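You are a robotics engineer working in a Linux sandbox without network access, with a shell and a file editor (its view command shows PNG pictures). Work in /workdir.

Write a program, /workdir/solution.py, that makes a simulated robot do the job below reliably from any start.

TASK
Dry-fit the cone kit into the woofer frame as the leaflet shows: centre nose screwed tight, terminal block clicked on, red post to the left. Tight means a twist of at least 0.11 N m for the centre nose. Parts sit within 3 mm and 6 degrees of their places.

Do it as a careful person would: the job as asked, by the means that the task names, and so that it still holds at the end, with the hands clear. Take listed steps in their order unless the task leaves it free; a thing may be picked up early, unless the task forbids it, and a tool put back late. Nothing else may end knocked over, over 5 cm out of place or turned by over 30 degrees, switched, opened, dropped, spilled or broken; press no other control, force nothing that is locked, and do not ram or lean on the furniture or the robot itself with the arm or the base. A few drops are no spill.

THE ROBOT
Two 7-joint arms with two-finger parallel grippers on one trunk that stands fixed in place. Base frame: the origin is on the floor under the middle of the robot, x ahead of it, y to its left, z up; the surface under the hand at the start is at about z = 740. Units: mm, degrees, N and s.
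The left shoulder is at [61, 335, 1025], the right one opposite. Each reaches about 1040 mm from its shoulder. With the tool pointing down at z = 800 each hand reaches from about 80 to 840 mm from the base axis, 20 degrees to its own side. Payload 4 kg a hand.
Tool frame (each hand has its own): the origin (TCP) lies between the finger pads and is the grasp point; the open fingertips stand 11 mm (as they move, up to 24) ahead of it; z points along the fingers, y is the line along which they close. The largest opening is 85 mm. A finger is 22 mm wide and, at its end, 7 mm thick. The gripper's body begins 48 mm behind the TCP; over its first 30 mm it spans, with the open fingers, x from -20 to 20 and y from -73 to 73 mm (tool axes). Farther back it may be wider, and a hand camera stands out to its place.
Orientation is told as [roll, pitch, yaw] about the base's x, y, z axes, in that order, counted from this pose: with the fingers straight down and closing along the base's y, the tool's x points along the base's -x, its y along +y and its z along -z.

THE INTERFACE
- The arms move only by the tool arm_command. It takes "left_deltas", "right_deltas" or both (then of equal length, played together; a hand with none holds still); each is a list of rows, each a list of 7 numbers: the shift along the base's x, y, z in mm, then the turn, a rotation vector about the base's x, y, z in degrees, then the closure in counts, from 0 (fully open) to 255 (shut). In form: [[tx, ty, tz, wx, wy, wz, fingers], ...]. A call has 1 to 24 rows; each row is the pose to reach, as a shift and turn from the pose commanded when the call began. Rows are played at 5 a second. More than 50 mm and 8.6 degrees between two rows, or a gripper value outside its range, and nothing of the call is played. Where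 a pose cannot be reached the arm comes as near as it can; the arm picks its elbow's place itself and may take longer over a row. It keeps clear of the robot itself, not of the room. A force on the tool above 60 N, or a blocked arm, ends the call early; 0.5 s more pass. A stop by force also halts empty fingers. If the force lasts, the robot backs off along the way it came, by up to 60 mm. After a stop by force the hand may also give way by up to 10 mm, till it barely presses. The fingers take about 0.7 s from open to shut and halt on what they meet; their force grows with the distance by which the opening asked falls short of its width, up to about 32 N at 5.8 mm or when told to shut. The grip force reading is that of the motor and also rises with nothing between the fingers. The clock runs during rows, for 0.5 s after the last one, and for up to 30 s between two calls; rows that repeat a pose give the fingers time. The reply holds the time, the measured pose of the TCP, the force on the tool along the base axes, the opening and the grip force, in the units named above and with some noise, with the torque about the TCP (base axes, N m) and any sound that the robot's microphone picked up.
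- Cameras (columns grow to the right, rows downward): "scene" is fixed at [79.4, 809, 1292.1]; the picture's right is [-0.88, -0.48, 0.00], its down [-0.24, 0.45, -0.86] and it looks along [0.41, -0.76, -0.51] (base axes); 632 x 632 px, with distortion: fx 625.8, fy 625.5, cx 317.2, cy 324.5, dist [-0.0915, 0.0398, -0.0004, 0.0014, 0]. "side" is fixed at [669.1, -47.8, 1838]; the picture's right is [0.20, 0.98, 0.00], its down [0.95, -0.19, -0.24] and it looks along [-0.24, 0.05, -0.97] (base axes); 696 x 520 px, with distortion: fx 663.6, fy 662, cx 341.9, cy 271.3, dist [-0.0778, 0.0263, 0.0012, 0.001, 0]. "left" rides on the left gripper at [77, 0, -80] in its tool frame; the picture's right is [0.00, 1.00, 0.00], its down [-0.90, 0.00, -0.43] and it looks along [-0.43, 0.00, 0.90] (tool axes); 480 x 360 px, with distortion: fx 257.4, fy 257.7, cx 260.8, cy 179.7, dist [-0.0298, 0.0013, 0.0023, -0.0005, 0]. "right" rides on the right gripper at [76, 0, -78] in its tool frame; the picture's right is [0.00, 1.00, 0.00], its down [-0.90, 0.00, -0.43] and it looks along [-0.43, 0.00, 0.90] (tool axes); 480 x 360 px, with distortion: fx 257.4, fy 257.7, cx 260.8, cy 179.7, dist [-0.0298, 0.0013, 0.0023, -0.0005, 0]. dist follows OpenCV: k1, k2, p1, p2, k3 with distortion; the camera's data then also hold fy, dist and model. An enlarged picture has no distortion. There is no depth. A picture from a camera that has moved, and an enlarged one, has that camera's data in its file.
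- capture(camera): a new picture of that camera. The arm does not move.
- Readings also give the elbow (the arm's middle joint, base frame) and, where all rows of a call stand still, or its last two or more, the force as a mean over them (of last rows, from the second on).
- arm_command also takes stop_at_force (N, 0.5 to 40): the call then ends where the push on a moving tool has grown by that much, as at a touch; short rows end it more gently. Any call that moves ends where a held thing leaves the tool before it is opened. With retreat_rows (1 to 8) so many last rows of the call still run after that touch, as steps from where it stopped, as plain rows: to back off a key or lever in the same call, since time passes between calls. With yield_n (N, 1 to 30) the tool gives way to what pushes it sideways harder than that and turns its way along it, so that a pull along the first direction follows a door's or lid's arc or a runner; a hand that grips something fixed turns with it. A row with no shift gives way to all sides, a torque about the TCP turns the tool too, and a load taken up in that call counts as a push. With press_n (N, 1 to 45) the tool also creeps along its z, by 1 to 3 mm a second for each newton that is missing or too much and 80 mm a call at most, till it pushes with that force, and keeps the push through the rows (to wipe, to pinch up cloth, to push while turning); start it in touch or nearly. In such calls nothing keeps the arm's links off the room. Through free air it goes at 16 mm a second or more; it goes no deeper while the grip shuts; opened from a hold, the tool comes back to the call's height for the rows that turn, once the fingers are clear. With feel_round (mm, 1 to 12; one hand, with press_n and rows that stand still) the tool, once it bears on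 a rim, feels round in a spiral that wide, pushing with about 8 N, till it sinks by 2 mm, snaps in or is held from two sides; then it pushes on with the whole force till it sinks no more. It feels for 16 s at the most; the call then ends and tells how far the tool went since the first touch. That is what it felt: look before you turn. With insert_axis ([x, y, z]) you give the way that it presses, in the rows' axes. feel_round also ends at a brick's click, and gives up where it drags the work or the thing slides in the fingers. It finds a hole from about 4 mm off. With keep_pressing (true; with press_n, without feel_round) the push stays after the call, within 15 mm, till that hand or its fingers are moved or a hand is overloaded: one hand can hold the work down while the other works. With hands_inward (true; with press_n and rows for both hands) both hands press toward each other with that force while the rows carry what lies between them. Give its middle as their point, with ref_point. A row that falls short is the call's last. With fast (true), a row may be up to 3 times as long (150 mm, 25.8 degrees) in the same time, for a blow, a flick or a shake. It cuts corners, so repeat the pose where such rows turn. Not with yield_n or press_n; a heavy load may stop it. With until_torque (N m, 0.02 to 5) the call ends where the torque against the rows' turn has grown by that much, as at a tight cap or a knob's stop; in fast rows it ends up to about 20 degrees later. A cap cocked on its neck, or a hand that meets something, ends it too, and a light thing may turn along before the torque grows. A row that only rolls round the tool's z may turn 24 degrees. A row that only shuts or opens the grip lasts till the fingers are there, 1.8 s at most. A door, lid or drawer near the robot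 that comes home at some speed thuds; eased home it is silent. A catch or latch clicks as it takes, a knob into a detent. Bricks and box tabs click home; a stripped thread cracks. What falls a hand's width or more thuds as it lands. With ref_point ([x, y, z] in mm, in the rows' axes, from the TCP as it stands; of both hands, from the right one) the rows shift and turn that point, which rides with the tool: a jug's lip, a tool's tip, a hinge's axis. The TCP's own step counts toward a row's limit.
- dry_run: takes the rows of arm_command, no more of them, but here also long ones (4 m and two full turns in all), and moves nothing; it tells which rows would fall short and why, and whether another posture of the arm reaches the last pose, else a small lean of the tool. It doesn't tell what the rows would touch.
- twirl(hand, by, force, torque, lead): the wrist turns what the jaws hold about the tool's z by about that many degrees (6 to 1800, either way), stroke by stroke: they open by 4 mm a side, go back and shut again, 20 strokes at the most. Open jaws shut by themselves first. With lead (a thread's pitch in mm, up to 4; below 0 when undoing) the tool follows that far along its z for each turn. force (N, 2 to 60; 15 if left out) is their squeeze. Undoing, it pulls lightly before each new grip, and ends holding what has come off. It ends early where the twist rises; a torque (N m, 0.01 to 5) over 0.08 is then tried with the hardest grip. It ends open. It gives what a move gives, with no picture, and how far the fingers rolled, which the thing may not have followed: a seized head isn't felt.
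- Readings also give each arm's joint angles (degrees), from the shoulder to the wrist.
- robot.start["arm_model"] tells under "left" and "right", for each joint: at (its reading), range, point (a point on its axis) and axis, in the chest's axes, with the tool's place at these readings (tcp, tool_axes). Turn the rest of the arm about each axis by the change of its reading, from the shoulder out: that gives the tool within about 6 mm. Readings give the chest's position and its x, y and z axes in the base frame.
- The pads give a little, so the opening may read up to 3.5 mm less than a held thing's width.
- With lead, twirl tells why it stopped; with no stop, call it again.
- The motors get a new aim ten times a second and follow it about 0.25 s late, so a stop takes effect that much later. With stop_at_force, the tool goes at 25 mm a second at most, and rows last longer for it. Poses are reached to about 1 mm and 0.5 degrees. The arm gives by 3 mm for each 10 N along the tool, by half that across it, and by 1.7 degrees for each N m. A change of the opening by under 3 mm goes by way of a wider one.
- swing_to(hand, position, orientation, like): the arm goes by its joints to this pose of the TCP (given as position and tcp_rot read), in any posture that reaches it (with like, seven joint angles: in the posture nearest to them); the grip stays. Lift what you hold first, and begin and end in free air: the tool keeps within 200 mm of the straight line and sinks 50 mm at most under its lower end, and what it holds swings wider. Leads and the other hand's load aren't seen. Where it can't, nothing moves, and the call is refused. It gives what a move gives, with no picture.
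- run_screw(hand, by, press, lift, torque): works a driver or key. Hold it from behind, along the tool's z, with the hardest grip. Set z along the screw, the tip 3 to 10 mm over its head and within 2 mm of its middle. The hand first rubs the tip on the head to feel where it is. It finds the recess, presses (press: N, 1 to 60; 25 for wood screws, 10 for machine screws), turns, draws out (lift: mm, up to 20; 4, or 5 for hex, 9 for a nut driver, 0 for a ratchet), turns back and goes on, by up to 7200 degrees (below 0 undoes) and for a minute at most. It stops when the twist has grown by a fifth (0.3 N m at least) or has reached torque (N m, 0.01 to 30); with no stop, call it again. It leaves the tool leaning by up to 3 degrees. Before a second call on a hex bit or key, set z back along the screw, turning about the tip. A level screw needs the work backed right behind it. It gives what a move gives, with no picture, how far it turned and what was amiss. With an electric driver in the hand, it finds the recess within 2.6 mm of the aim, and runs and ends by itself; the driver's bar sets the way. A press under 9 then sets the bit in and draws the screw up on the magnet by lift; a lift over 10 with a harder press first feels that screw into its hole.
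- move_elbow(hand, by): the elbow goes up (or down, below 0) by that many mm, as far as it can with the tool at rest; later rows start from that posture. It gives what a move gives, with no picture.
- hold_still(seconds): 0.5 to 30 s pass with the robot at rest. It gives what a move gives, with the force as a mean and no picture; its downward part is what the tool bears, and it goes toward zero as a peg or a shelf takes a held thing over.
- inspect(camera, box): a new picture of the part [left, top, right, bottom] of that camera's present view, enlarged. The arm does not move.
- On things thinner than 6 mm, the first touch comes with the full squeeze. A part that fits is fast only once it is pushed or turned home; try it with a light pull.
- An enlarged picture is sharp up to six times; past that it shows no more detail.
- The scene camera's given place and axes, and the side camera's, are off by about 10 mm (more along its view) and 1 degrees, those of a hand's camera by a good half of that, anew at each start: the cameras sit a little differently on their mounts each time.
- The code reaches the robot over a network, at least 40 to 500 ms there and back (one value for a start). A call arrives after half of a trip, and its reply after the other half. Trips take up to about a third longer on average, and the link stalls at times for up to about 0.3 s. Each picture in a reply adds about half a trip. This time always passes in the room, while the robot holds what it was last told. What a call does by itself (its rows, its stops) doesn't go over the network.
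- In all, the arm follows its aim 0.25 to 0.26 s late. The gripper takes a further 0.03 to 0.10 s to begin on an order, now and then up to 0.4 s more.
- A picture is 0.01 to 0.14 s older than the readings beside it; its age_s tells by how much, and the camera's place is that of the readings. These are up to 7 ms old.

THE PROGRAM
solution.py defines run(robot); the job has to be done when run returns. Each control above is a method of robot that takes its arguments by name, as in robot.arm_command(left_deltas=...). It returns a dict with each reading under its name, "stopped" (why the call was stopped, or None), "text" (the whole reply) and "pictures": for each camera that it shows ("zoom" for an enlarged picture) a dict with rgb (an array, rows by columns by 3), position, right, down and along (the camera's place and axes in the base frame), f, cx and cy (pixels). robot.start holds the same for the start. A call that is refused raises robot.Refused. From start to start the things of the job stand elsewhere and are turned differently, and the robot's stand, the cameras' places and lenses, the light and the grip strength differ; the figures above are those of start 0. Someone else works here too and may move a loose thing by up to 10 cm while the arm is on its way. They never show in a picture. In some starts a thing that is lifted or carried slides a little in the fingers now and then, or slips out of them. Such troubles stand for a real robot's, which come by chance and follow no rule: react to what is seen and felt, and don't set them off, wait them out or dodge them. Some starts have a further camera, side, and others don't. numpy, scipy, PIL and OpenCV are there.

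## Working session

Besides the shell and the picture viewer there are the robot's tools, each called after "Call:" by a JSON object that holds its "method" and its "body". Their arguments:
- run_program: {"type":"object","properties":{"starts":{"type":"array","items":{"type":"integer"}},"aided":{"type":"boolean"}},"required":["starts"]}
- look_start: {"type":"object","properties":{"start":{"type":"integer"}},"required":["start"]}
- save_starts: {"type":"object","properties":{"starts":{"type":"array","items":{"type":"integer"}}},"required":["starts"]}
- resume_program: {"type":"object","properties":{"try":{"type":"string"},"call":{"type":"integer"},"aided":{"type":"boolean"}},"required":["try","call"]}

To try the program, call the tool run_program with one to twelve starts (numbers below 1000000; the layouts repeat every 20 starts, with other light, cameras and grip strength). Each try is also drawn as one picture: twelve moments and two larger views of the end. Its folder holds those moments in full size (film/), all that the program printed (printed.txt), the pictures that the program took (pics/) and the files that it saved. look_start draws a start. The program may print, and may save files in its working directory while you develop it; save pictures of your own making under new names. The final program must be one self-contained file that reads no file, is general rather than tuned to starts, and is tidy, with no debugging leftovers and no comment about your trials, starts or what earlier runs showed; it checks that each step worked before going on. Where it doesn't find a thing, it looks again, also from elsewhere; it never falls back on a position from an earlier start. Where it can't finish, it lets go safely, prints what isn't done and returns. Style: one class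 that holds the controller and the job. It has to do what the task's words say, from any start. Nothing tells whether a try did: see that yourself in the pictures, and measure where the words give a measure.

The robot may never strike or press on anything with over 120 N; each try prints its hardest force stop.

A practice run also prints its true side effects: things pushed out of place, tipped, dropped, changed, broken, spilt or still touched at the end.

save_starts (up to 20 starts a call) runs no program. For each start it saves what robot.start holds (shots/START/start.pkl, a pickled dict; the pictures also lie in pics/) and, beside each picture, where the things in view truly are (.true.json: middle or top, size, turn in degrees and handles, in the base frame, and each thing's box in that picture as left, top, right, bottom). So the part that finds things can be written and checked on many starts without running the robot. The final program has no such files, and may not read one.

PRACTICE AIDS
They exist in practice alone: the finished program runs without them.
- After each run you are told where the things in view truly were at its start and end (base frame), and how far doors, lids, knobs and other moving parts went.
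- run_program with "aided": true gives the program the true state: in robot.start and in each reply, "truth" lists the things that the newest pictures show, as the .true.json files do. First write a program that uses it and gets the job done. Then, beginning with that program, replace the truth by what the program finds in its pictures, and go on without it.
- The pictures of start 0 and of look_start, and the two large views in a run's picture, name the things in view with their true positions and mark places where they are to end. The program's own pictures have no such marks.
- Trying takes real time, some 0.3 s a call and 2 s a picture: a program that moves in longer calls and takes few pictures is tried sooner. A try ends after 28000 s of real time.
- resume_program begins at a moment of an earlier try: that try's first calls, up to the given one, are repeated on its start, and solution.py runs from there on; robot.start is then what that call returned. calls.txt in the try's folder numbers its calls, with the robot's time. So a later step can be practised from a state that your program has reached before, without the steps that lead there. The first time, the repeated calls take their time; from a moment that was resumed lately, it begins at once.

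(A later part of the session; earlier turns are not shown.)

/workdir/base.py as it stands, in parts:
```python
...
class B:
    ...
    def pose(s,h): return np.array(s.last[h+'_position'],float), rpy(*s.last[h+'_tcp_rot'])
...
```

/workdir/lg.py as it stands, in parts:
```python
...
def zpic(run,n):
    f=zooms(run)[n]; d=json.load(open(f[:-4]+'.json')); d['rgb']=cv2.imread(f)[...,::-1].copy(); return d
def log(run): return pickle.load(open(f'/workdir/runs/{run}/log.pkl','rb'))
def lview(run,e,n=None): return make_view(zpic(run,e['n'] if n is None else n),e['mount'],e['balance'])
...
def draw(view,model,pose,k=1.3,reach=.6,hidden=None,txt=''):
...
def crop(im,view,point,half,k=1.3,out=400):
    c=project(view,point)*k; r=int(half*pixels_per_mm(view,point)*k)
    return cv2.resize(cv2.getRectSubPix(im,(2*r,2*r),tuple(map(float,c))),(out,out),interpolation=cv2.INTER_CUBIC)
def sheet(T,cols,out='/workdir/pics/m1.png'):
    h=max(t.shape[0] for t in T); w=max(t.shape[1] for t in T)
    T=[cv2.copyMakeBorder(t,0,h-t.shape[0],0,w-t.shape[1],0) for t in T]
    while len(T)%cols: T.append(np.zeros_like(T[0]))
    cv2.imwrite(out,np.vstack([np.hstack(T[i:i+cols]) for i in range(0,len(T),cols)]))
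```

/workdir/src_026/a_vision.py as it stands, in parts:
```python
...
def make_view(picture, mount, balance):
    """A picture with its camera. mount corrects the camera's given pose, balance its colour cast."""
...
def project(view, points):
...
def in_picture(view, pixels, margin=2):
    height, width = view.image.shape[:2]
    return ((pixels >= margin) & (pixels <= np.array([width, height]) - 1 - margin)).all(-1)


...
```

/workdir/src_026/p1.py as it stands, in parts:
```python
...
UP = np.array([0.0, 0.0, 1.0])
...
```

Call:
{"method": "run_program", "body": {"starts": [0,1,8,2,3,4,14,7,15,12], "aided": true}}

```text
start 0: the program ran to its end; ended at 105 s after 56 calls; force stops 0; side effects: none; picture: runs/030_start0/film.png
truly, at the start (base frame, mm): voice coil middle [595.0, -3.0, 769.0], turned 69.0 degrees; spider ring middle [417.0, 442.0, 746.0], turned -2.0 degrees; woofer cone middle [387.0, 259.0, 755.0], turned -1.0 degrees; treble cone middle [548.0, -85.0, 750.0], turned 114.0 degrees; gasket arc middle [414.0, -143.0, 745.0], turned -142.0 degrees; gasket arc middle [470.0, -402.0, 745.0], turned 118.0 degrees; gasket arc middle [543.0, -230.0, 745.0], turned 81.0 degrees; gasket arc middle [359.0, -275.0, 745.0], turned 64.0 degrees; centre nose middle [660.0, -270.0, 760.0], turned 178.0 degrees; terminal block middle [642.0, -324.0, 750.0], turned -57.0 degrees; woofer frame middle [466.0, 60.0, 782.0], turned -90.0 degrees; leaflet middle [799.0, 97.0, 873.0], turned -95.0 degrees
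truly, at the end (base frame, mm): voice coil middle [497.0, 53.0, 831.0], turned 54.0 degrees; spider ring middle [417.0, 442.0, 746.0], turned -2.0 degrees; woofer cone middle [387.0, 259.0, 755.0], turned -1.0 degrees; treble cone middle [548.0, -85.0, 750.0], turned 114.0 degrees; gasket arc middle [414.0, -143.0, 745.0], turned -142.0 degrees; gasket arc middle [470.0, -402.0, 745.0], turned 118.0 degrees; gasket arc middle [543.0, -230.0, 745.0], turned 81.0 degrees; gasket arc middle [359.0, -275.0, 745.0], turned 64.0 degrees; centre nose middle [660.0, -270.0, 760.0], turned 178.0 degrees; terminal block middle [642.0, -324.0, 750.0], turned -57.0 degrees; bezel ring middle [360.0, 620.0, 755.0], turned -90.0 degrees; round grille middle [460.0, 620.0, 744.0], turned -90.0 degrees; torn driver middle [560.0, 620.0, 754.0], turned -90.0 degrees; woofer frame middle [466.0, 60.0, 782.0], turned -90.0 degrees
## from [  6.  -4. 105.] #19 [('voice ', 16, -8, 91, 18, 37)]

start 1: the program ran to its end; ended at 109 s after 57 calls; force stops 0; side effects: none; picture: runs/030_start1/film.png
truly, at the start (base frame, mm): voice coil middle [317.0, 32.0, 769.0], turned -172.0 degrees; spider ring middle [316.0, 366.0, 746.0], turned -149.0 degrees; woofer cone middle [546.0, 275.0, 755.0], turned -111.0 degrees; treble cone middle [577.0, -84.0, 750.0], turned -76.0 degrees; gasket arc middle [436.0, -374.0, 745.0], turned 78.0 degrees; gasket arc middle [365.0, -259.0, 745.0], turned -159.0 degrees; gasket arc middle [544.0, -337.0, 745.0], turned -86.0 degrees; gasket arc middle [484.0, -95.0, 745.0], turned -129.0 degrees; centre nose middle [684.0, -200.0, 760.0], turned -164.0 degrees; terminal block middle [712.0, -281.0, 750.0], turned -27.0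 degrees; woofer frame middle [466.0, 60.0, 782.0], turned -90.0 degrees; leaflet middle [761.0, 116.0, 873.0], turned -92.0 degrees
truly, at the end (base frame, mm): voice coil middle [460.0, 47.0, 805.0], turned -148.0 degrees; spider ring middle [316.0, 366.0, 746.0], turned -149.0 degrees; woofer cone middle [546.0, 275.0, 755.0], turned -111.0 degrees; treble cone middle [577.0, -84.0, 750.0], turned -76.0 degrees; gasket arc middle [436.0, -374.0, 745.0], turned 78.0 degrees; gasket arc middle [365.0, -259.0, 745.0], turned -159.0 degrees; gasket arc middle [544.0, -337.0, 745.0], turned -86.0 degrees; gasket arc middle [484.0, -95.0, 745.0], turned -129.0 degrees; centre nose middle [684.0, -200.0, 760.0], turned -164.0 degrees; terminal block middle [712.0, -281.0, 750.0], turned -27.0 degrees; bezel ring middle [360.0, 620.0, 755.0], turned -90.0 degrees; round grille middle [460.0, 620.0, 744.0], turned -90.0 degrees; woofer frame middle [466.0, 60.0, 782.0], turned -90.0 degrees
## from [-48.  -8. 105.] #19 [('voice ', -18, -13, 65, 22, 3)]

start 8: the program ran to its end; ended at 119 s after 57 calls; force stops 0; side effects: none; picture: runs/030_start8/film.png
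truly, at the start (base frame, mm): voice coil middle [549.0, 216.0, 769.0], turned -137.0 degrees; spider ring middle [311.0, 337.0, 746.0], turned 2.0 degrees; woofer cone middle [475.0, 370.0, 755.0], turned -158.0 degrees; treble cone middle [577.0, -20.0, 750.0], turned 116.0 degrees; gasket arc middle [277.0, 121.0, 745.0], turned -107.0 degrees; gasket arc middle [413.0, -399.0, 745.0], turned -79.0 degrees; gasket arc middle [471.0, -85.0, 745.0], turned 160.0 degrees; gasket arc middle [314.0, -120.0, 745.0], turned 70.0 degrees; centre nose middle [527.0, -217.0, 760.0], turned -19.0 degrees; terminal block middle [393.0, -238.0, 750.0], turned 86.0 degrees; woofer frame middle [416.0, 60.0, 782.0], turned -90.0 degrees; leaflet middle [759.0, 13.0, 873.0], turned -93.0 degrees; torn driver middle [510.0, 620.0, 754.0], turned -90.0 degrees; round grille middle [410.0, 620.0, 744.0], turned -90.0 degrees; bezel ring middle [310.0, 620.0, 755.0], turned -90.0 degrees
truly, at the end (base frame, mm): voice coil middle [444.0, 80.0, 805.0], turned -137.0 degrees; spider ring middle [311.0, 337.0, 746.0], turned 2.0 degrees; woofer cone middle [475.0, 370.0, 755.0], turned -158.0 degrees; treble cone middle [577.0, -20.0, 750.0], turned 116.0 degrees; gasket arc middle [277.0, 121.0, 745.0], turned -107.0 degrees; gasket arc middle [413.0, -399.0, 745.0], turned -79.0 degrees; gasket arc middle [471.0, -85.0, 745.0], turned 160.0 degrees; gasket arc middle [314.0, -120.0, 745.0], turned 70.0 degrees; centre nose middle [527.0, -217.0, 760.0], turned -19.0 degrees; terminal block middle [393.0, -238.0, 750.0], turned 86.0 degrees; round grille middle [410.0, 620.0, 744.0], turned -90.0 degrees; bezel ring middle [310.0, 620.0, 755.0], turned -90.0 degrees; torn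 driver middle [510.0, 620.0, 754.0], turned -90.0 degrees; driver middle [390.0, 720.0, 754.0], turned -90.0 degrees; woofer frame middle [416.0, 60.0, 782.0], turned -90.0 degrees
## from [ 12.  17. 106.] #19 [('voice ', 14, 20, 65, 25, 3)]

start 2: the program ran to its end; ended at 150 s after 82 calls; force stops 0; side effects: none; picture: runs/030_start2/film.png
truly, at the start (base frame, mm): voice coil middle [402.0, 173.0, 769.0], turned 53.0 degrees; spider ring middle [420.0, 269.0, 746.0], turned -99.0 degrees; woofer cone middle [613.0, 302.0, 755.0], turned -43.0 degrees; treble cone middle [549.0, -131.0, 750.0], turned -160.0 degrees; gasket arc middle [418.0, -334.0, 745.0], turned 95.0 degrees; gasket arc middle [672.0, -322.0, 745.0], turned -169.0 degrees; gasket arc middle [415.0, 19.0, 745.0], turned 83.0 degrees; gasket arc middle [465.0, -185.0, 745.0], turned -76.0 degrees; centre nose middle [731.0, -136.0, 760.0], turned -140.0 degrees; terminal block middle [677.0, -113.0, 750.0], turned 132.0 degrees; woofer frame middle [566.0, 60.0, 782.0], turned -90.0 degrees; leaflet middle [834.0, 122.0, 873.0], turned -92.0 degrees
truly, at the end (base frame, mm): voice coil middle [581.0, 60.0, 781.0], turned 53.0 degrees; spider ring middle [537.0, 115.0, 824.0], turned -97.0 degrees; woofer cone middle [613.0, 302.0, 755.0], turned -43.0 degrees; treble cone middle [549.0, -131.0, 750.0], turned -160.0 degrees; gasket arc middle [418.0, -334.0, 745.0], turned 95.0 degrees; gasket arc middle [672.0, -322.0, 745.0], turned -169.0 degrees; gasket arc middle [415.0, 19.0, 745.0], turned 83.0 degrees; gasket arc middle [465.0, -185.0, 745.0], turned -76.0 degrees; centre nose middle [731.0, -136.0, 760.0], turned -140.0 degrees; terminal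 block middle [677.0, -113.0, 750.0], turned 132.0 degrees; bezel ring middle [460.0, 620.0, 755.0], turned -90.0 degrees; round grille middle [560.0, 620.0, 744.0], turned -90.0 degrees; torn driver middle [660.0, 620.0, 754.0], turned -90.0 degrees; driver middle [540.0, 720.0, 754.0], turned -90.0 degrees
## from [-41.  54. 105.] #23 [('spider', -42, 55, 84, 70, 0)]

start 3: the program ran to its end; ended at 183 s after 106 calls; force stops 0; side effects: none; picture: runs/030_start3/film.png
truly, at the start (base frame, mm): voice coil middle [343.0, 94.0, 769.0], turned -148.0 degrees; spider ring middle [571.0, 370.0, 746.0], turned -31.0 degrees; woofer cone middle [487.0, 207.0, 755.0], turned -17.0 degrees; treble cone middle [528.0, -120.0, 750.0], turned -11.0 degrees; gasket arc middle [414.0, -196.0, 745.0], turned 140.0 degrees; gasket arc middle [378.0, -293.0, 745.0], turned 178.0 degrees; gasket arc middle [667.0, -111.0, 745.0], turned -122.0 degrees; gasket arc middle [622.0, -339.0, 745.0], turned -56.0 degrees; centre nose middle [595.0, -238.0, 760.0], turned -89.0 degrees; terminal block middle [780.0, -258.0, 750.0], turned -82.0 degrees; woofer frame middle [516.0, 10.0, 782.0], turned -90.0 degrees; leaflet middle [848.0, 35.0, 873.0], turned -86.0 degrees
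truly, at the end (base frame, mm): voice coil middle [530.0, 9.0, 781.0], turned -148.0 degrees; spider ring middle [531.0, 10.0, 782.0], turned -30.0 degrees; woofer cone middle [518.0, 47.0, 824.0], turned -23.0 degrees; treble cone middle [528.0, -120.0, 750.0], turned -11.0 degrees; gasket arc middle [414.0, -196.0, 745.0], turned 140.0 degrees; gasket arc middle [378.0, -293.0, 745.0], turned 178.0 degrees; gasket arc middle [667.0, -111.0, 745.0], turned -122.0 degrees; gasket arc middle [622.0, -339.0, 745.0], turned -56.0 degrees; centre nose middle [595.0, -238.0, 760.0], turned -89.0 degrees; terminal block middle [780.0, -258.0, 750.0], turned -82.0 degrees; bezel ring middle [410.0, 570.0, 755.0], turned -90.0 degrees; round grille middle [510.0, 570.0, 744.0], turned -90.0 degrees; torn driver middle [610.0, 570.0, 754.0], turned -90.0 degrees
## from [ -9.  41. 107.] #27 [('woofer', -11, 36, 84, 38, 5)]

start 4: the program ran to its end; ended at 228 s after 135 calls; force stops 0; side effects: none; picture: runs/030_start4/film.png
truly, at the start (base frame, mm): voice coil middle [379.0, 235.0, 769.0], turned 60.0 degrees; spider ring middle [277.0, 303.0, 746.0], turned -95.0 degrees; woofer cone middle [515.0, 346.0, 755.0], turned -94.0 degrees; treble cone middle [562.0, 4.0, 750.0], turned -35.0 degrees; gasket arc middle [300.0, -147.0, 745.0], turned 76.0 degrees; gasket arc middle [381.0, -444.0, 745.0], turned -157.0 degrees; gasket arc middle [406.0, -340.0, 745.0], turned 86.0 degrees; gasket arc middle [394.0, -197.0, 745.0], turned -35.0 degrees; centre nose middle [544.0, -210.0, 760.0], turned -97.0 degrees; terminal block middle [591.0, -265.0, 750.0], turned -97.0 degrees; woofer frame middle [416.0, 10.0, 782.0], turned -90.0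 degrees; leaflet middle [730.0, -62.0, 873.0], turned -89.0 degrees
truly, at the end (base frame, mm): voice coil middle [430.0, 10.0, 781.0], turned 60.0 degrees; spider ring middle [430.0, 10.0, 782.0], turned -94.0 degrees; woofer cone middle [430.0, 10.0, 803.0], turned -93.0 degrees; treble cone middle [496.0, 7.0, 828.0], turned -36.0 degrees; gasket arc middle [300.0, -147.0, 745.0], turned 76.0 degrees; gasket arc middle [381.0, -444.0, 745.0], turned -157.0 degrees; gasket arc middle [406.0, -340.0, 745.0], turned 86.0 degrees; gasket arc middle [394.0, -197.0, 745.0], turned -35.0 degrees; centre nose middle [544.0, -210.0, 760.0], turned -97.0 degrees; terminal block middle [591.0, -265.0, 750.0], turned -97.0 degrees; round grille middle [410.0, 570.0, 744.0], turned -90.0 degrees; bezel ring middle [310.0, 570.0, 755.0], turned -90.0 degrees; torn driver middle [510.0, 570.0, 754.0], turned -90.0 degrees
## from [ 67.  -4. 106.] #31 [('treble', 65, -3, 88, 65, 1)]

start 14: the program ran to its end; ended at 257 s after 128 calls; force stops 0; side effects: none; picture: runs/030_start14/film.png
truly, at the start (base frame, mm): voice coil middle [655.0, 150.0, 769.0], turned 162.0 degrees; spider ring middle [487.0, 264.0, 746.0], turned -12.0 degrees; woofer cone middle [686.0, 359.0, 755.0], turned 19.0 degrees; treble cone middle [674.0, -115.0, 750.0], turned 71.0 degrees; gasket arc middle [541.0, -100.0, 745.0], turned 86.0 degrees; gasket arc middle [566.0, -268.0, 745.0], turned 85.0 degrees; gasket arc middle [560.0, -354.0, 745.0], turned 176.0 degrees; gasket arc middle [407.0, -115.0, 745.0], turned 104.0 degrees; centre nose middle [467.0, -100.0, 760.0], turned 19.0 degrees; terminal block middle [673.0, -365.0, 750.0], turned -19.0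 degrees; woofer frame middle [516.0, 60.0, 782.0], turned -90.0 degrees; leaflet middle [831.0, 36.0, 873.0], turned -89.0 degrees
truly, at the end (base frame, mm): voice coil middle [530.0, 60.0, 781.0], turned 161.0 degrees; spider ring middle [530.0, 59.0, 782.0], turned -13.0 degrees; woofer cone middle [530.0, 61.0, 803.0], turned 19.0 degrees; treble cone middle [553.0, 32.0, 823.0], turned 55.0 degrees; gasket arc middle [541.0, -100.0, 745.0], turned 86.0 degrees; gasket arc middle [566.0, -268.0, 745.0], turned 85.0 degrees; gasket arc middle [560.0, -354.0, 745.0], turned 176.0 degrees; gasket arc middle [407.0, -115.0, 745.0], turned 104.0 degrees; centre nose middle [467.0, -100.0, 760.0], turned 19.0 degrees; terminal block middle [673.0, -365.0, 750.0], turned -19.0 degrees; bezel ring middle [410.0, 620.0, 755.0], turned -90.0 degrees; round grille middle [510.0, 620.0, 744.0], turned -90.0 degrees; torn driver middle [610.0, 620.0, 754.0], turned -90.0 degrees
## from [ 32. -39. 106.] #31 [('treble', 23, -27, 83, 35, 55)]

start 7: the program ran to its end; ended at 421 s after 235 calls; force stops 0; side effects: none; picture: runs/030_start7/film.png
truly, at the start (base frame, mm): voice coil middle [536.0, 89.0, 769.0], turned 59.0 degrees; spider ring middle [399.0, 273.0, 746.0], turned -167.0 degrees; woofer cone middle [561.0, 291.0, 755.0], turned 56.0 degrees; treble cone middle [457.0, -219.0, 750.0], turned -96.0 degrees; gasket arc middle [317.0, -14.0, 745.0], turned -62.0 degrees; gasket arc middle [389.0, -449.0, 745.0], turned -96.0 degrees; gasket arc middle [661.0, -311.0, 745.0], turned -38.0 degrees; gasket arc middle [312.0, -137.0, 745.0], turned -119.0 degrees; centre nose middle [636.0, -179.0, 760.0], turned -34.0 degrees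; terminal block middle [443.0, -367.0, 750.0], turned -144.0 degrees; woofer frame middle [467.0, -40.0, 782.0], turned -90.0 degrees; leaflet middle [789.0, 46.0, 873.0], turned -93.0 degrees; torn driver middle [560.0, 520.0, 754.0], turned -90.0 degrees
truly, at the end (base frame, mm): voice coil middle [480.0, -39.0, 781.0], turned 54.0 degrees; spider ring middle [480.0, -40.0, 782.0], turned -164.0 degrees; woofer cone middle [481.0, -40.0, 803.0], turned 55.0 degrees; treble cone middle [474.0, -36.0, 816.0], turned -89.0 degrees; gasket arc middle [317.0, -14.0, 745.0], turned -62.0 degrees; gasket arc middle [488.0, -189.0, 745.0], turned 86.0 degrees; gasket arc middle [433.0, -7.0, 826.0], turned 2.0 degrees; gasket arc middle [312.0, -137.0, 745.0], turned -119.0 degrees; centre nose middle [508.0, -58.0, 815.0], turned -41.0 degrees; terminal block middle [481.0, -70.0, 814.0], turned -74.0 degrees; bezel ring middle [360.0, 520.0, 755.0], turned -90.0 degrees; round grille middle [460.0, 520.0, 744.0], turned -90.0 degrees; torn driver middle [560.0, 520.0, 754.0], turned -90.0 degrees; driver middle [440.0, 620.0, 754.0], turned -90.0 degrees
## from [ 26. -22. 108.] #35 [('centre', 27, -17, 75, 32, 58)]
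## from [ -1. -42. 107.] #37 [('termin', 0, -29, 74, 29, 35)]
## from [-16. -73. 107.] #39 [('gasket', 7, -148, 5, 149, 180)]
## from [-46.  38. 107.] #58 [('gasket', 7, -148, 5, 149, 180), ('gasket', -47, 33, 86, 58, 5)]

start 15: the program ran to its end; ended at 454 s after 263 calls; force stops 0; side effects: none; picture: runs/030_start15/film.png
truly, at the start (base frame, mm): voice coil middle [443.0, 104.0, 769.0], turned -135.0 degrees; spider ring middle [567.0, 83.0, 746.0], turned 145.0 degrees; woofer cone middle [493.0, 252.0, 755.0], turned 92.0 degrees; treble cone middle [614.0, -211.0, 750.0], turned -178.0 degrees; gasket arc middle [303.0, -224.0, 745.0], turned -58.0 degrees; gasket arc middle [373.0, -415.0, 745.0], turned -75.0 degrees; gasket arc middle [429.0, -288.0, 745.0], turned -167.0 degrees; gasket arc middle [578.0, -358.0, 745.0], turned -176.0 degrees; centre nose middle [423.0, -220.0, 760.0], turned 178.0 degrees; terminal block middle [597.0, -305.0, 750.0], turned 12.0 degrees; woofer frame middle [466.0, -90.0, 782.0], turned -90.0 degrees; leaflet middle [761.0, -140.0, 873.0], turned -91.0 degrees
truly, at the end (base frame, mm): voice coil middle [480.0, -89.0, 781.0], turned -132.0 degrees; spider ring middle [480.0, -90.0, 782.0], turned 145.0 degrees; woofer cone middle [480.0, -88.0, 803.0], turned 92.0 degrees; treble cone middle [480.0, -87.0, 815.0], turned -172.0 degrees; gasket arc middle [303.0, -224.0, 745.0], turned -58.0 degrees; gasket arc middle [437.0, -128.0, 823.0], turned -96.0 degrees; gasket arc middle [429.0, -288.0, 745.0], turned -167.0 degrees; gasket arc middle [447.0, -42.0, 823.0], turned -179.0 degrees; centre nose middle [467.0, -115.0, 814.0], turned 132.0 degrees; terminal block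 middle [487.0, -120.0, 814.0], turned -88.0 degrees; bezel ring middle [360.0, 470.0, 755.0], turned -90.0 degrees; round grille middle [460.0, 470.0, 744.0], turned -90.0 degrees; torn driver middle [560.0, 470.0, 754.0], turned -90.0 degrees; woofer frame middle [467.0, -90.0, 782.0], turned -90.0 degrees
## from [-29. -63. 106.] #35 [('centre', -12, -25, 74, 28, 146)]
## from [  3. -44. 107.] #37 [('termin', 7, -30, 74, 31, 33)]
## from [-36. -38. 106.] #48 [('gasket', -42, -38, 83, 57, 6)]
## from [-33.  43. 107.] #66 [('gasket', -42, -38, 83, 57, 6), ('gasket', -32, 47, 83, 57, 2)]

start 12: the program ran to its end; ended at 773 s after 383 calls; force stops 0; side effects: none; picture: runs/030_start12/film.png
truly, at the start (base frame, mm): voice coil middle [577.0, 84.0, 769.0], turned 122.0 degrees; spider ring middle [287.0, 215.0, 746.0], turned -3.0 degrees; woofer cone middle [550.0, 320.0, 755.0], turned 27.0 degrees; treble cone middle [482.0, -185.0, 750.0], turned -121.0 degrees; gasket arc middle [562.0, -163.0, 745.0], turned 78.0 degrees; gasket arc middle [534.0, -356.0, 745.0], turned 95.0 degrees; gasket arc middle [385.0, -270.0, 745.0], turned -154.0 degrees; gasket arc middle [277.0, -295.0, 745.0], turned -104.0 degrees; centre nose middle [512.0, -262.0, 760.0], turned -141.0 degrees; terminal block middle [645.0, -294.0, 750.0], turned -162.0 degrees; woofer frame middle [417.0, -40.0, 782.0], turned -90.0 degrees; leaflet middle [734.0, -23.0, 873.0], turned -90.0 degrees
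truly, at the end (base frame, mm): voice coil middle [429.0, -40.0, 781.0], turned 116.0 degrees; spider ring middle [430.0, -40.0, 782.0], turned -10.0 degrees; woofer cone middle [430.0, -39.0, 803.0], turned 23.0 degrees; treble cone middle [429.0, -39.0, 814.0], turned -126.0 degrees; gasket arc middle [495.0, -68.0, 835.0], turned 82.0 degrees; gasket arc middle [501.0, -46.0, 823.0], turned 86.0 degrees; gasket arc middle [495.0, -40.0, 828.0], turned -177.0 degrees; gasket arc middle [381.0, 14.0, 823.0], turned -94.0 degrees; centre nose middle [429.0, -40.0, 833.0], turned -132.0 degrees; terminal block middle [463.0, -83.0, 748.0], turned -138.0 degrees; round grille middle [410.0, 520.0, 744.0], turned -90.0 degrees; bezel ring middle [310.0, 520.0, 755.0], turned -90.0 degrees; torn driver middle [510.0, 520.0, 754.0], turned -90.0 degrees
   => (False, False) 110.1 [('voice ', 575, 83, 769, 120, 0)] [-466.  148.]
   => MISSED 264.6 [('centre', 461, -230, 760, -135, 0)] [-466.  148.]
## from [ 67.  -5. 135.] #45 [('gasket', 71, -7, 83, 72, 0)]
## from [ 65.  -9. 136.] #63 [('gasket', 71, -7, 83, 72, 0), ('gasket', 65, -1, 88, 65, 85)]
## from [ 59. -18. 135.] #81 [('gasket', 65, -29, 95, 72, 45), ('gasket', 71, -7, 83, 72, 0), ('gasket', 65, -1, 88, 65, 85)]
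## from [-44.  52. 136.] #99 [('gasket', 66, -28, 95, 72, 45), ('gasket', 72, -6, 83, 72, 0), ('gasket', 66, 0, 88, 66, 85), ('gasket', -47, 53, 83, 71, 1)]
## from [ 58. -63. 135.] #101 [('termin', 33, -44, 8, 55, 90)]
```

```bash
cd /workdir && python - <<'E'
from lg import *
T=[]
for s in (0,1,8,2,3,4,14,7,15,12):
    r=f'030_start{s}'; E=[e for e in log(r) if e['tag']=='over']
    for e in (E if s in(7,15) else E[-1:]):
        if s in (7,15) and e is E[2]: continue
        v=lview(r,e); im=draw(v,None,None,k=1.3)
        c=crop(im,v,e['frame'][:3,3]+78*UP,112,out=330); cv2.putText(c,f'{s} #{e["n"]}',(3,14),0,.5,(255,255,0),1); T.append(c)
sheet(T,5)
E
```

```text
(no output)
```

View /workdir/pics/m1.png

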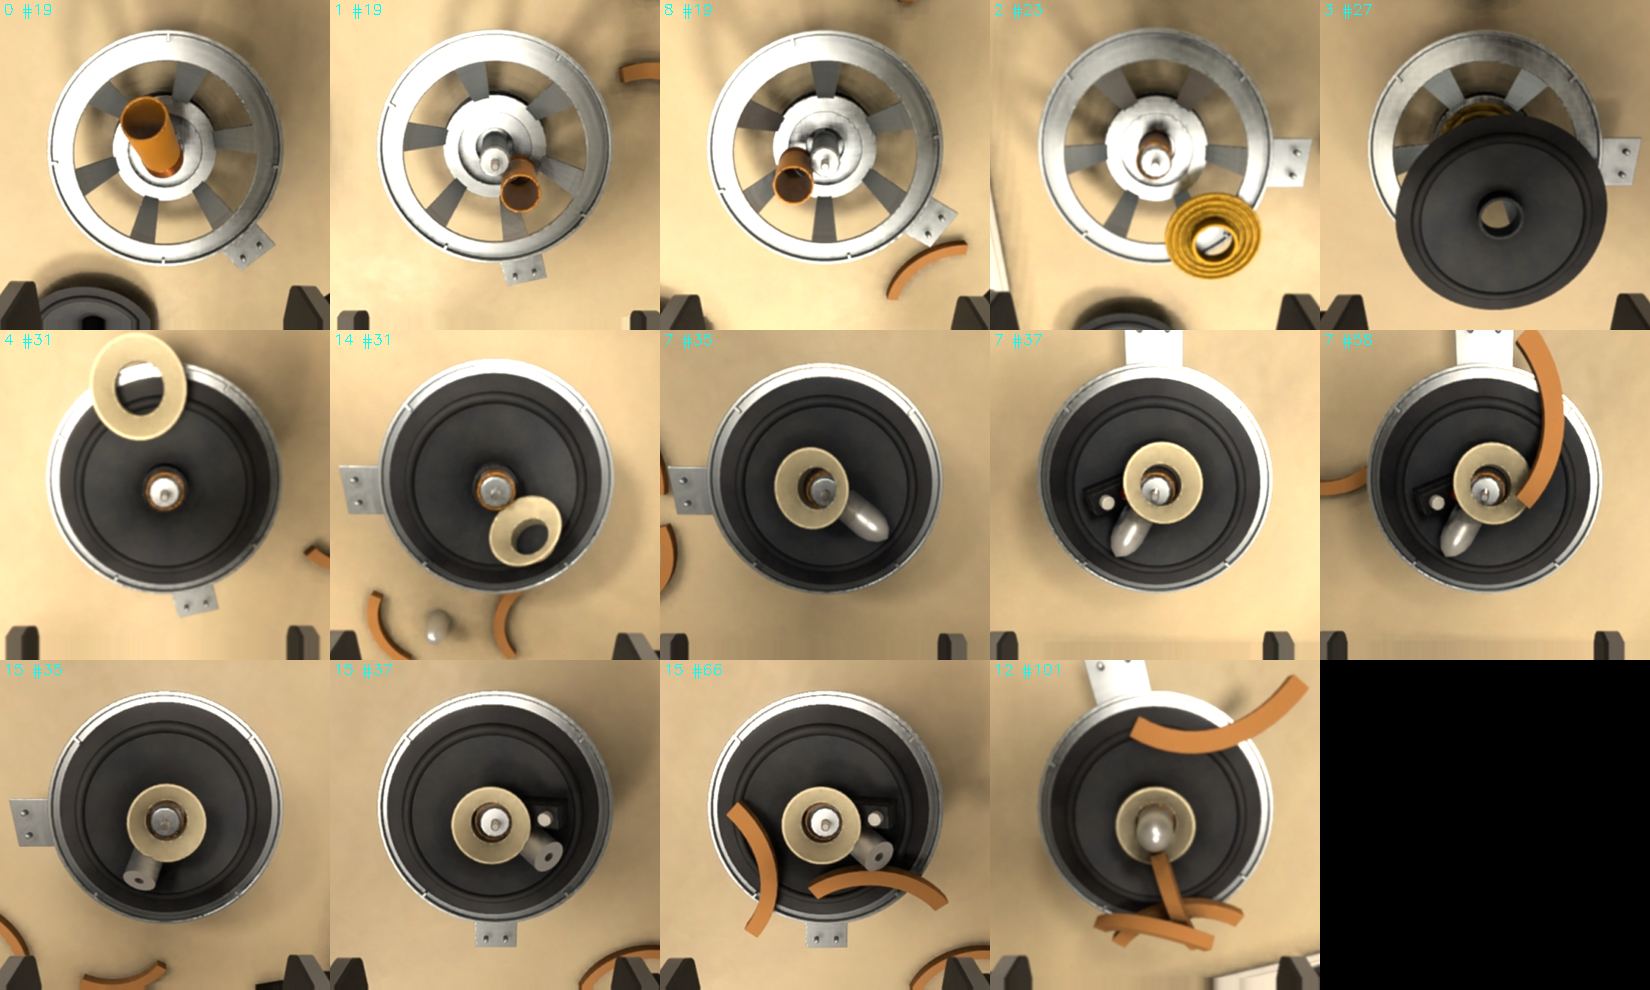

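```bash
cd /workdir && python - <<'E'
from lg import *
T=[]
for r,spot,k in (('027_start15',(27,-66),0),('027_start18',(-66,16),-1)):
    L=log(r); E=[e for e in L if e['tag']=='search']
    bal={e['hand']:(e['mount'],e['balance']) for e in L}
    ns=range(E[0]['n'],E[0]['n']+19) if k==0 else range(E[-1]['n']-19,E[-1]['n']+1)
    P=E[0]['frame'][:3,3]+[*spot,8]
    for n in ns:
        v=make_view(zpic(r,n),*bal['right'])
        if not in_picture(v,project(v,P),10): continue
        c=crop(draw(v,None,None,k=1),v,P,70,k=1,out=200); cv2.putText(c,f'{n} {(v.pose[:3,3]-P).round().astype(int)}',(3,14),0,.4,(255,0,0),1); T.append(c)
sheet(T,8)
E
```

```text
(no output)
```

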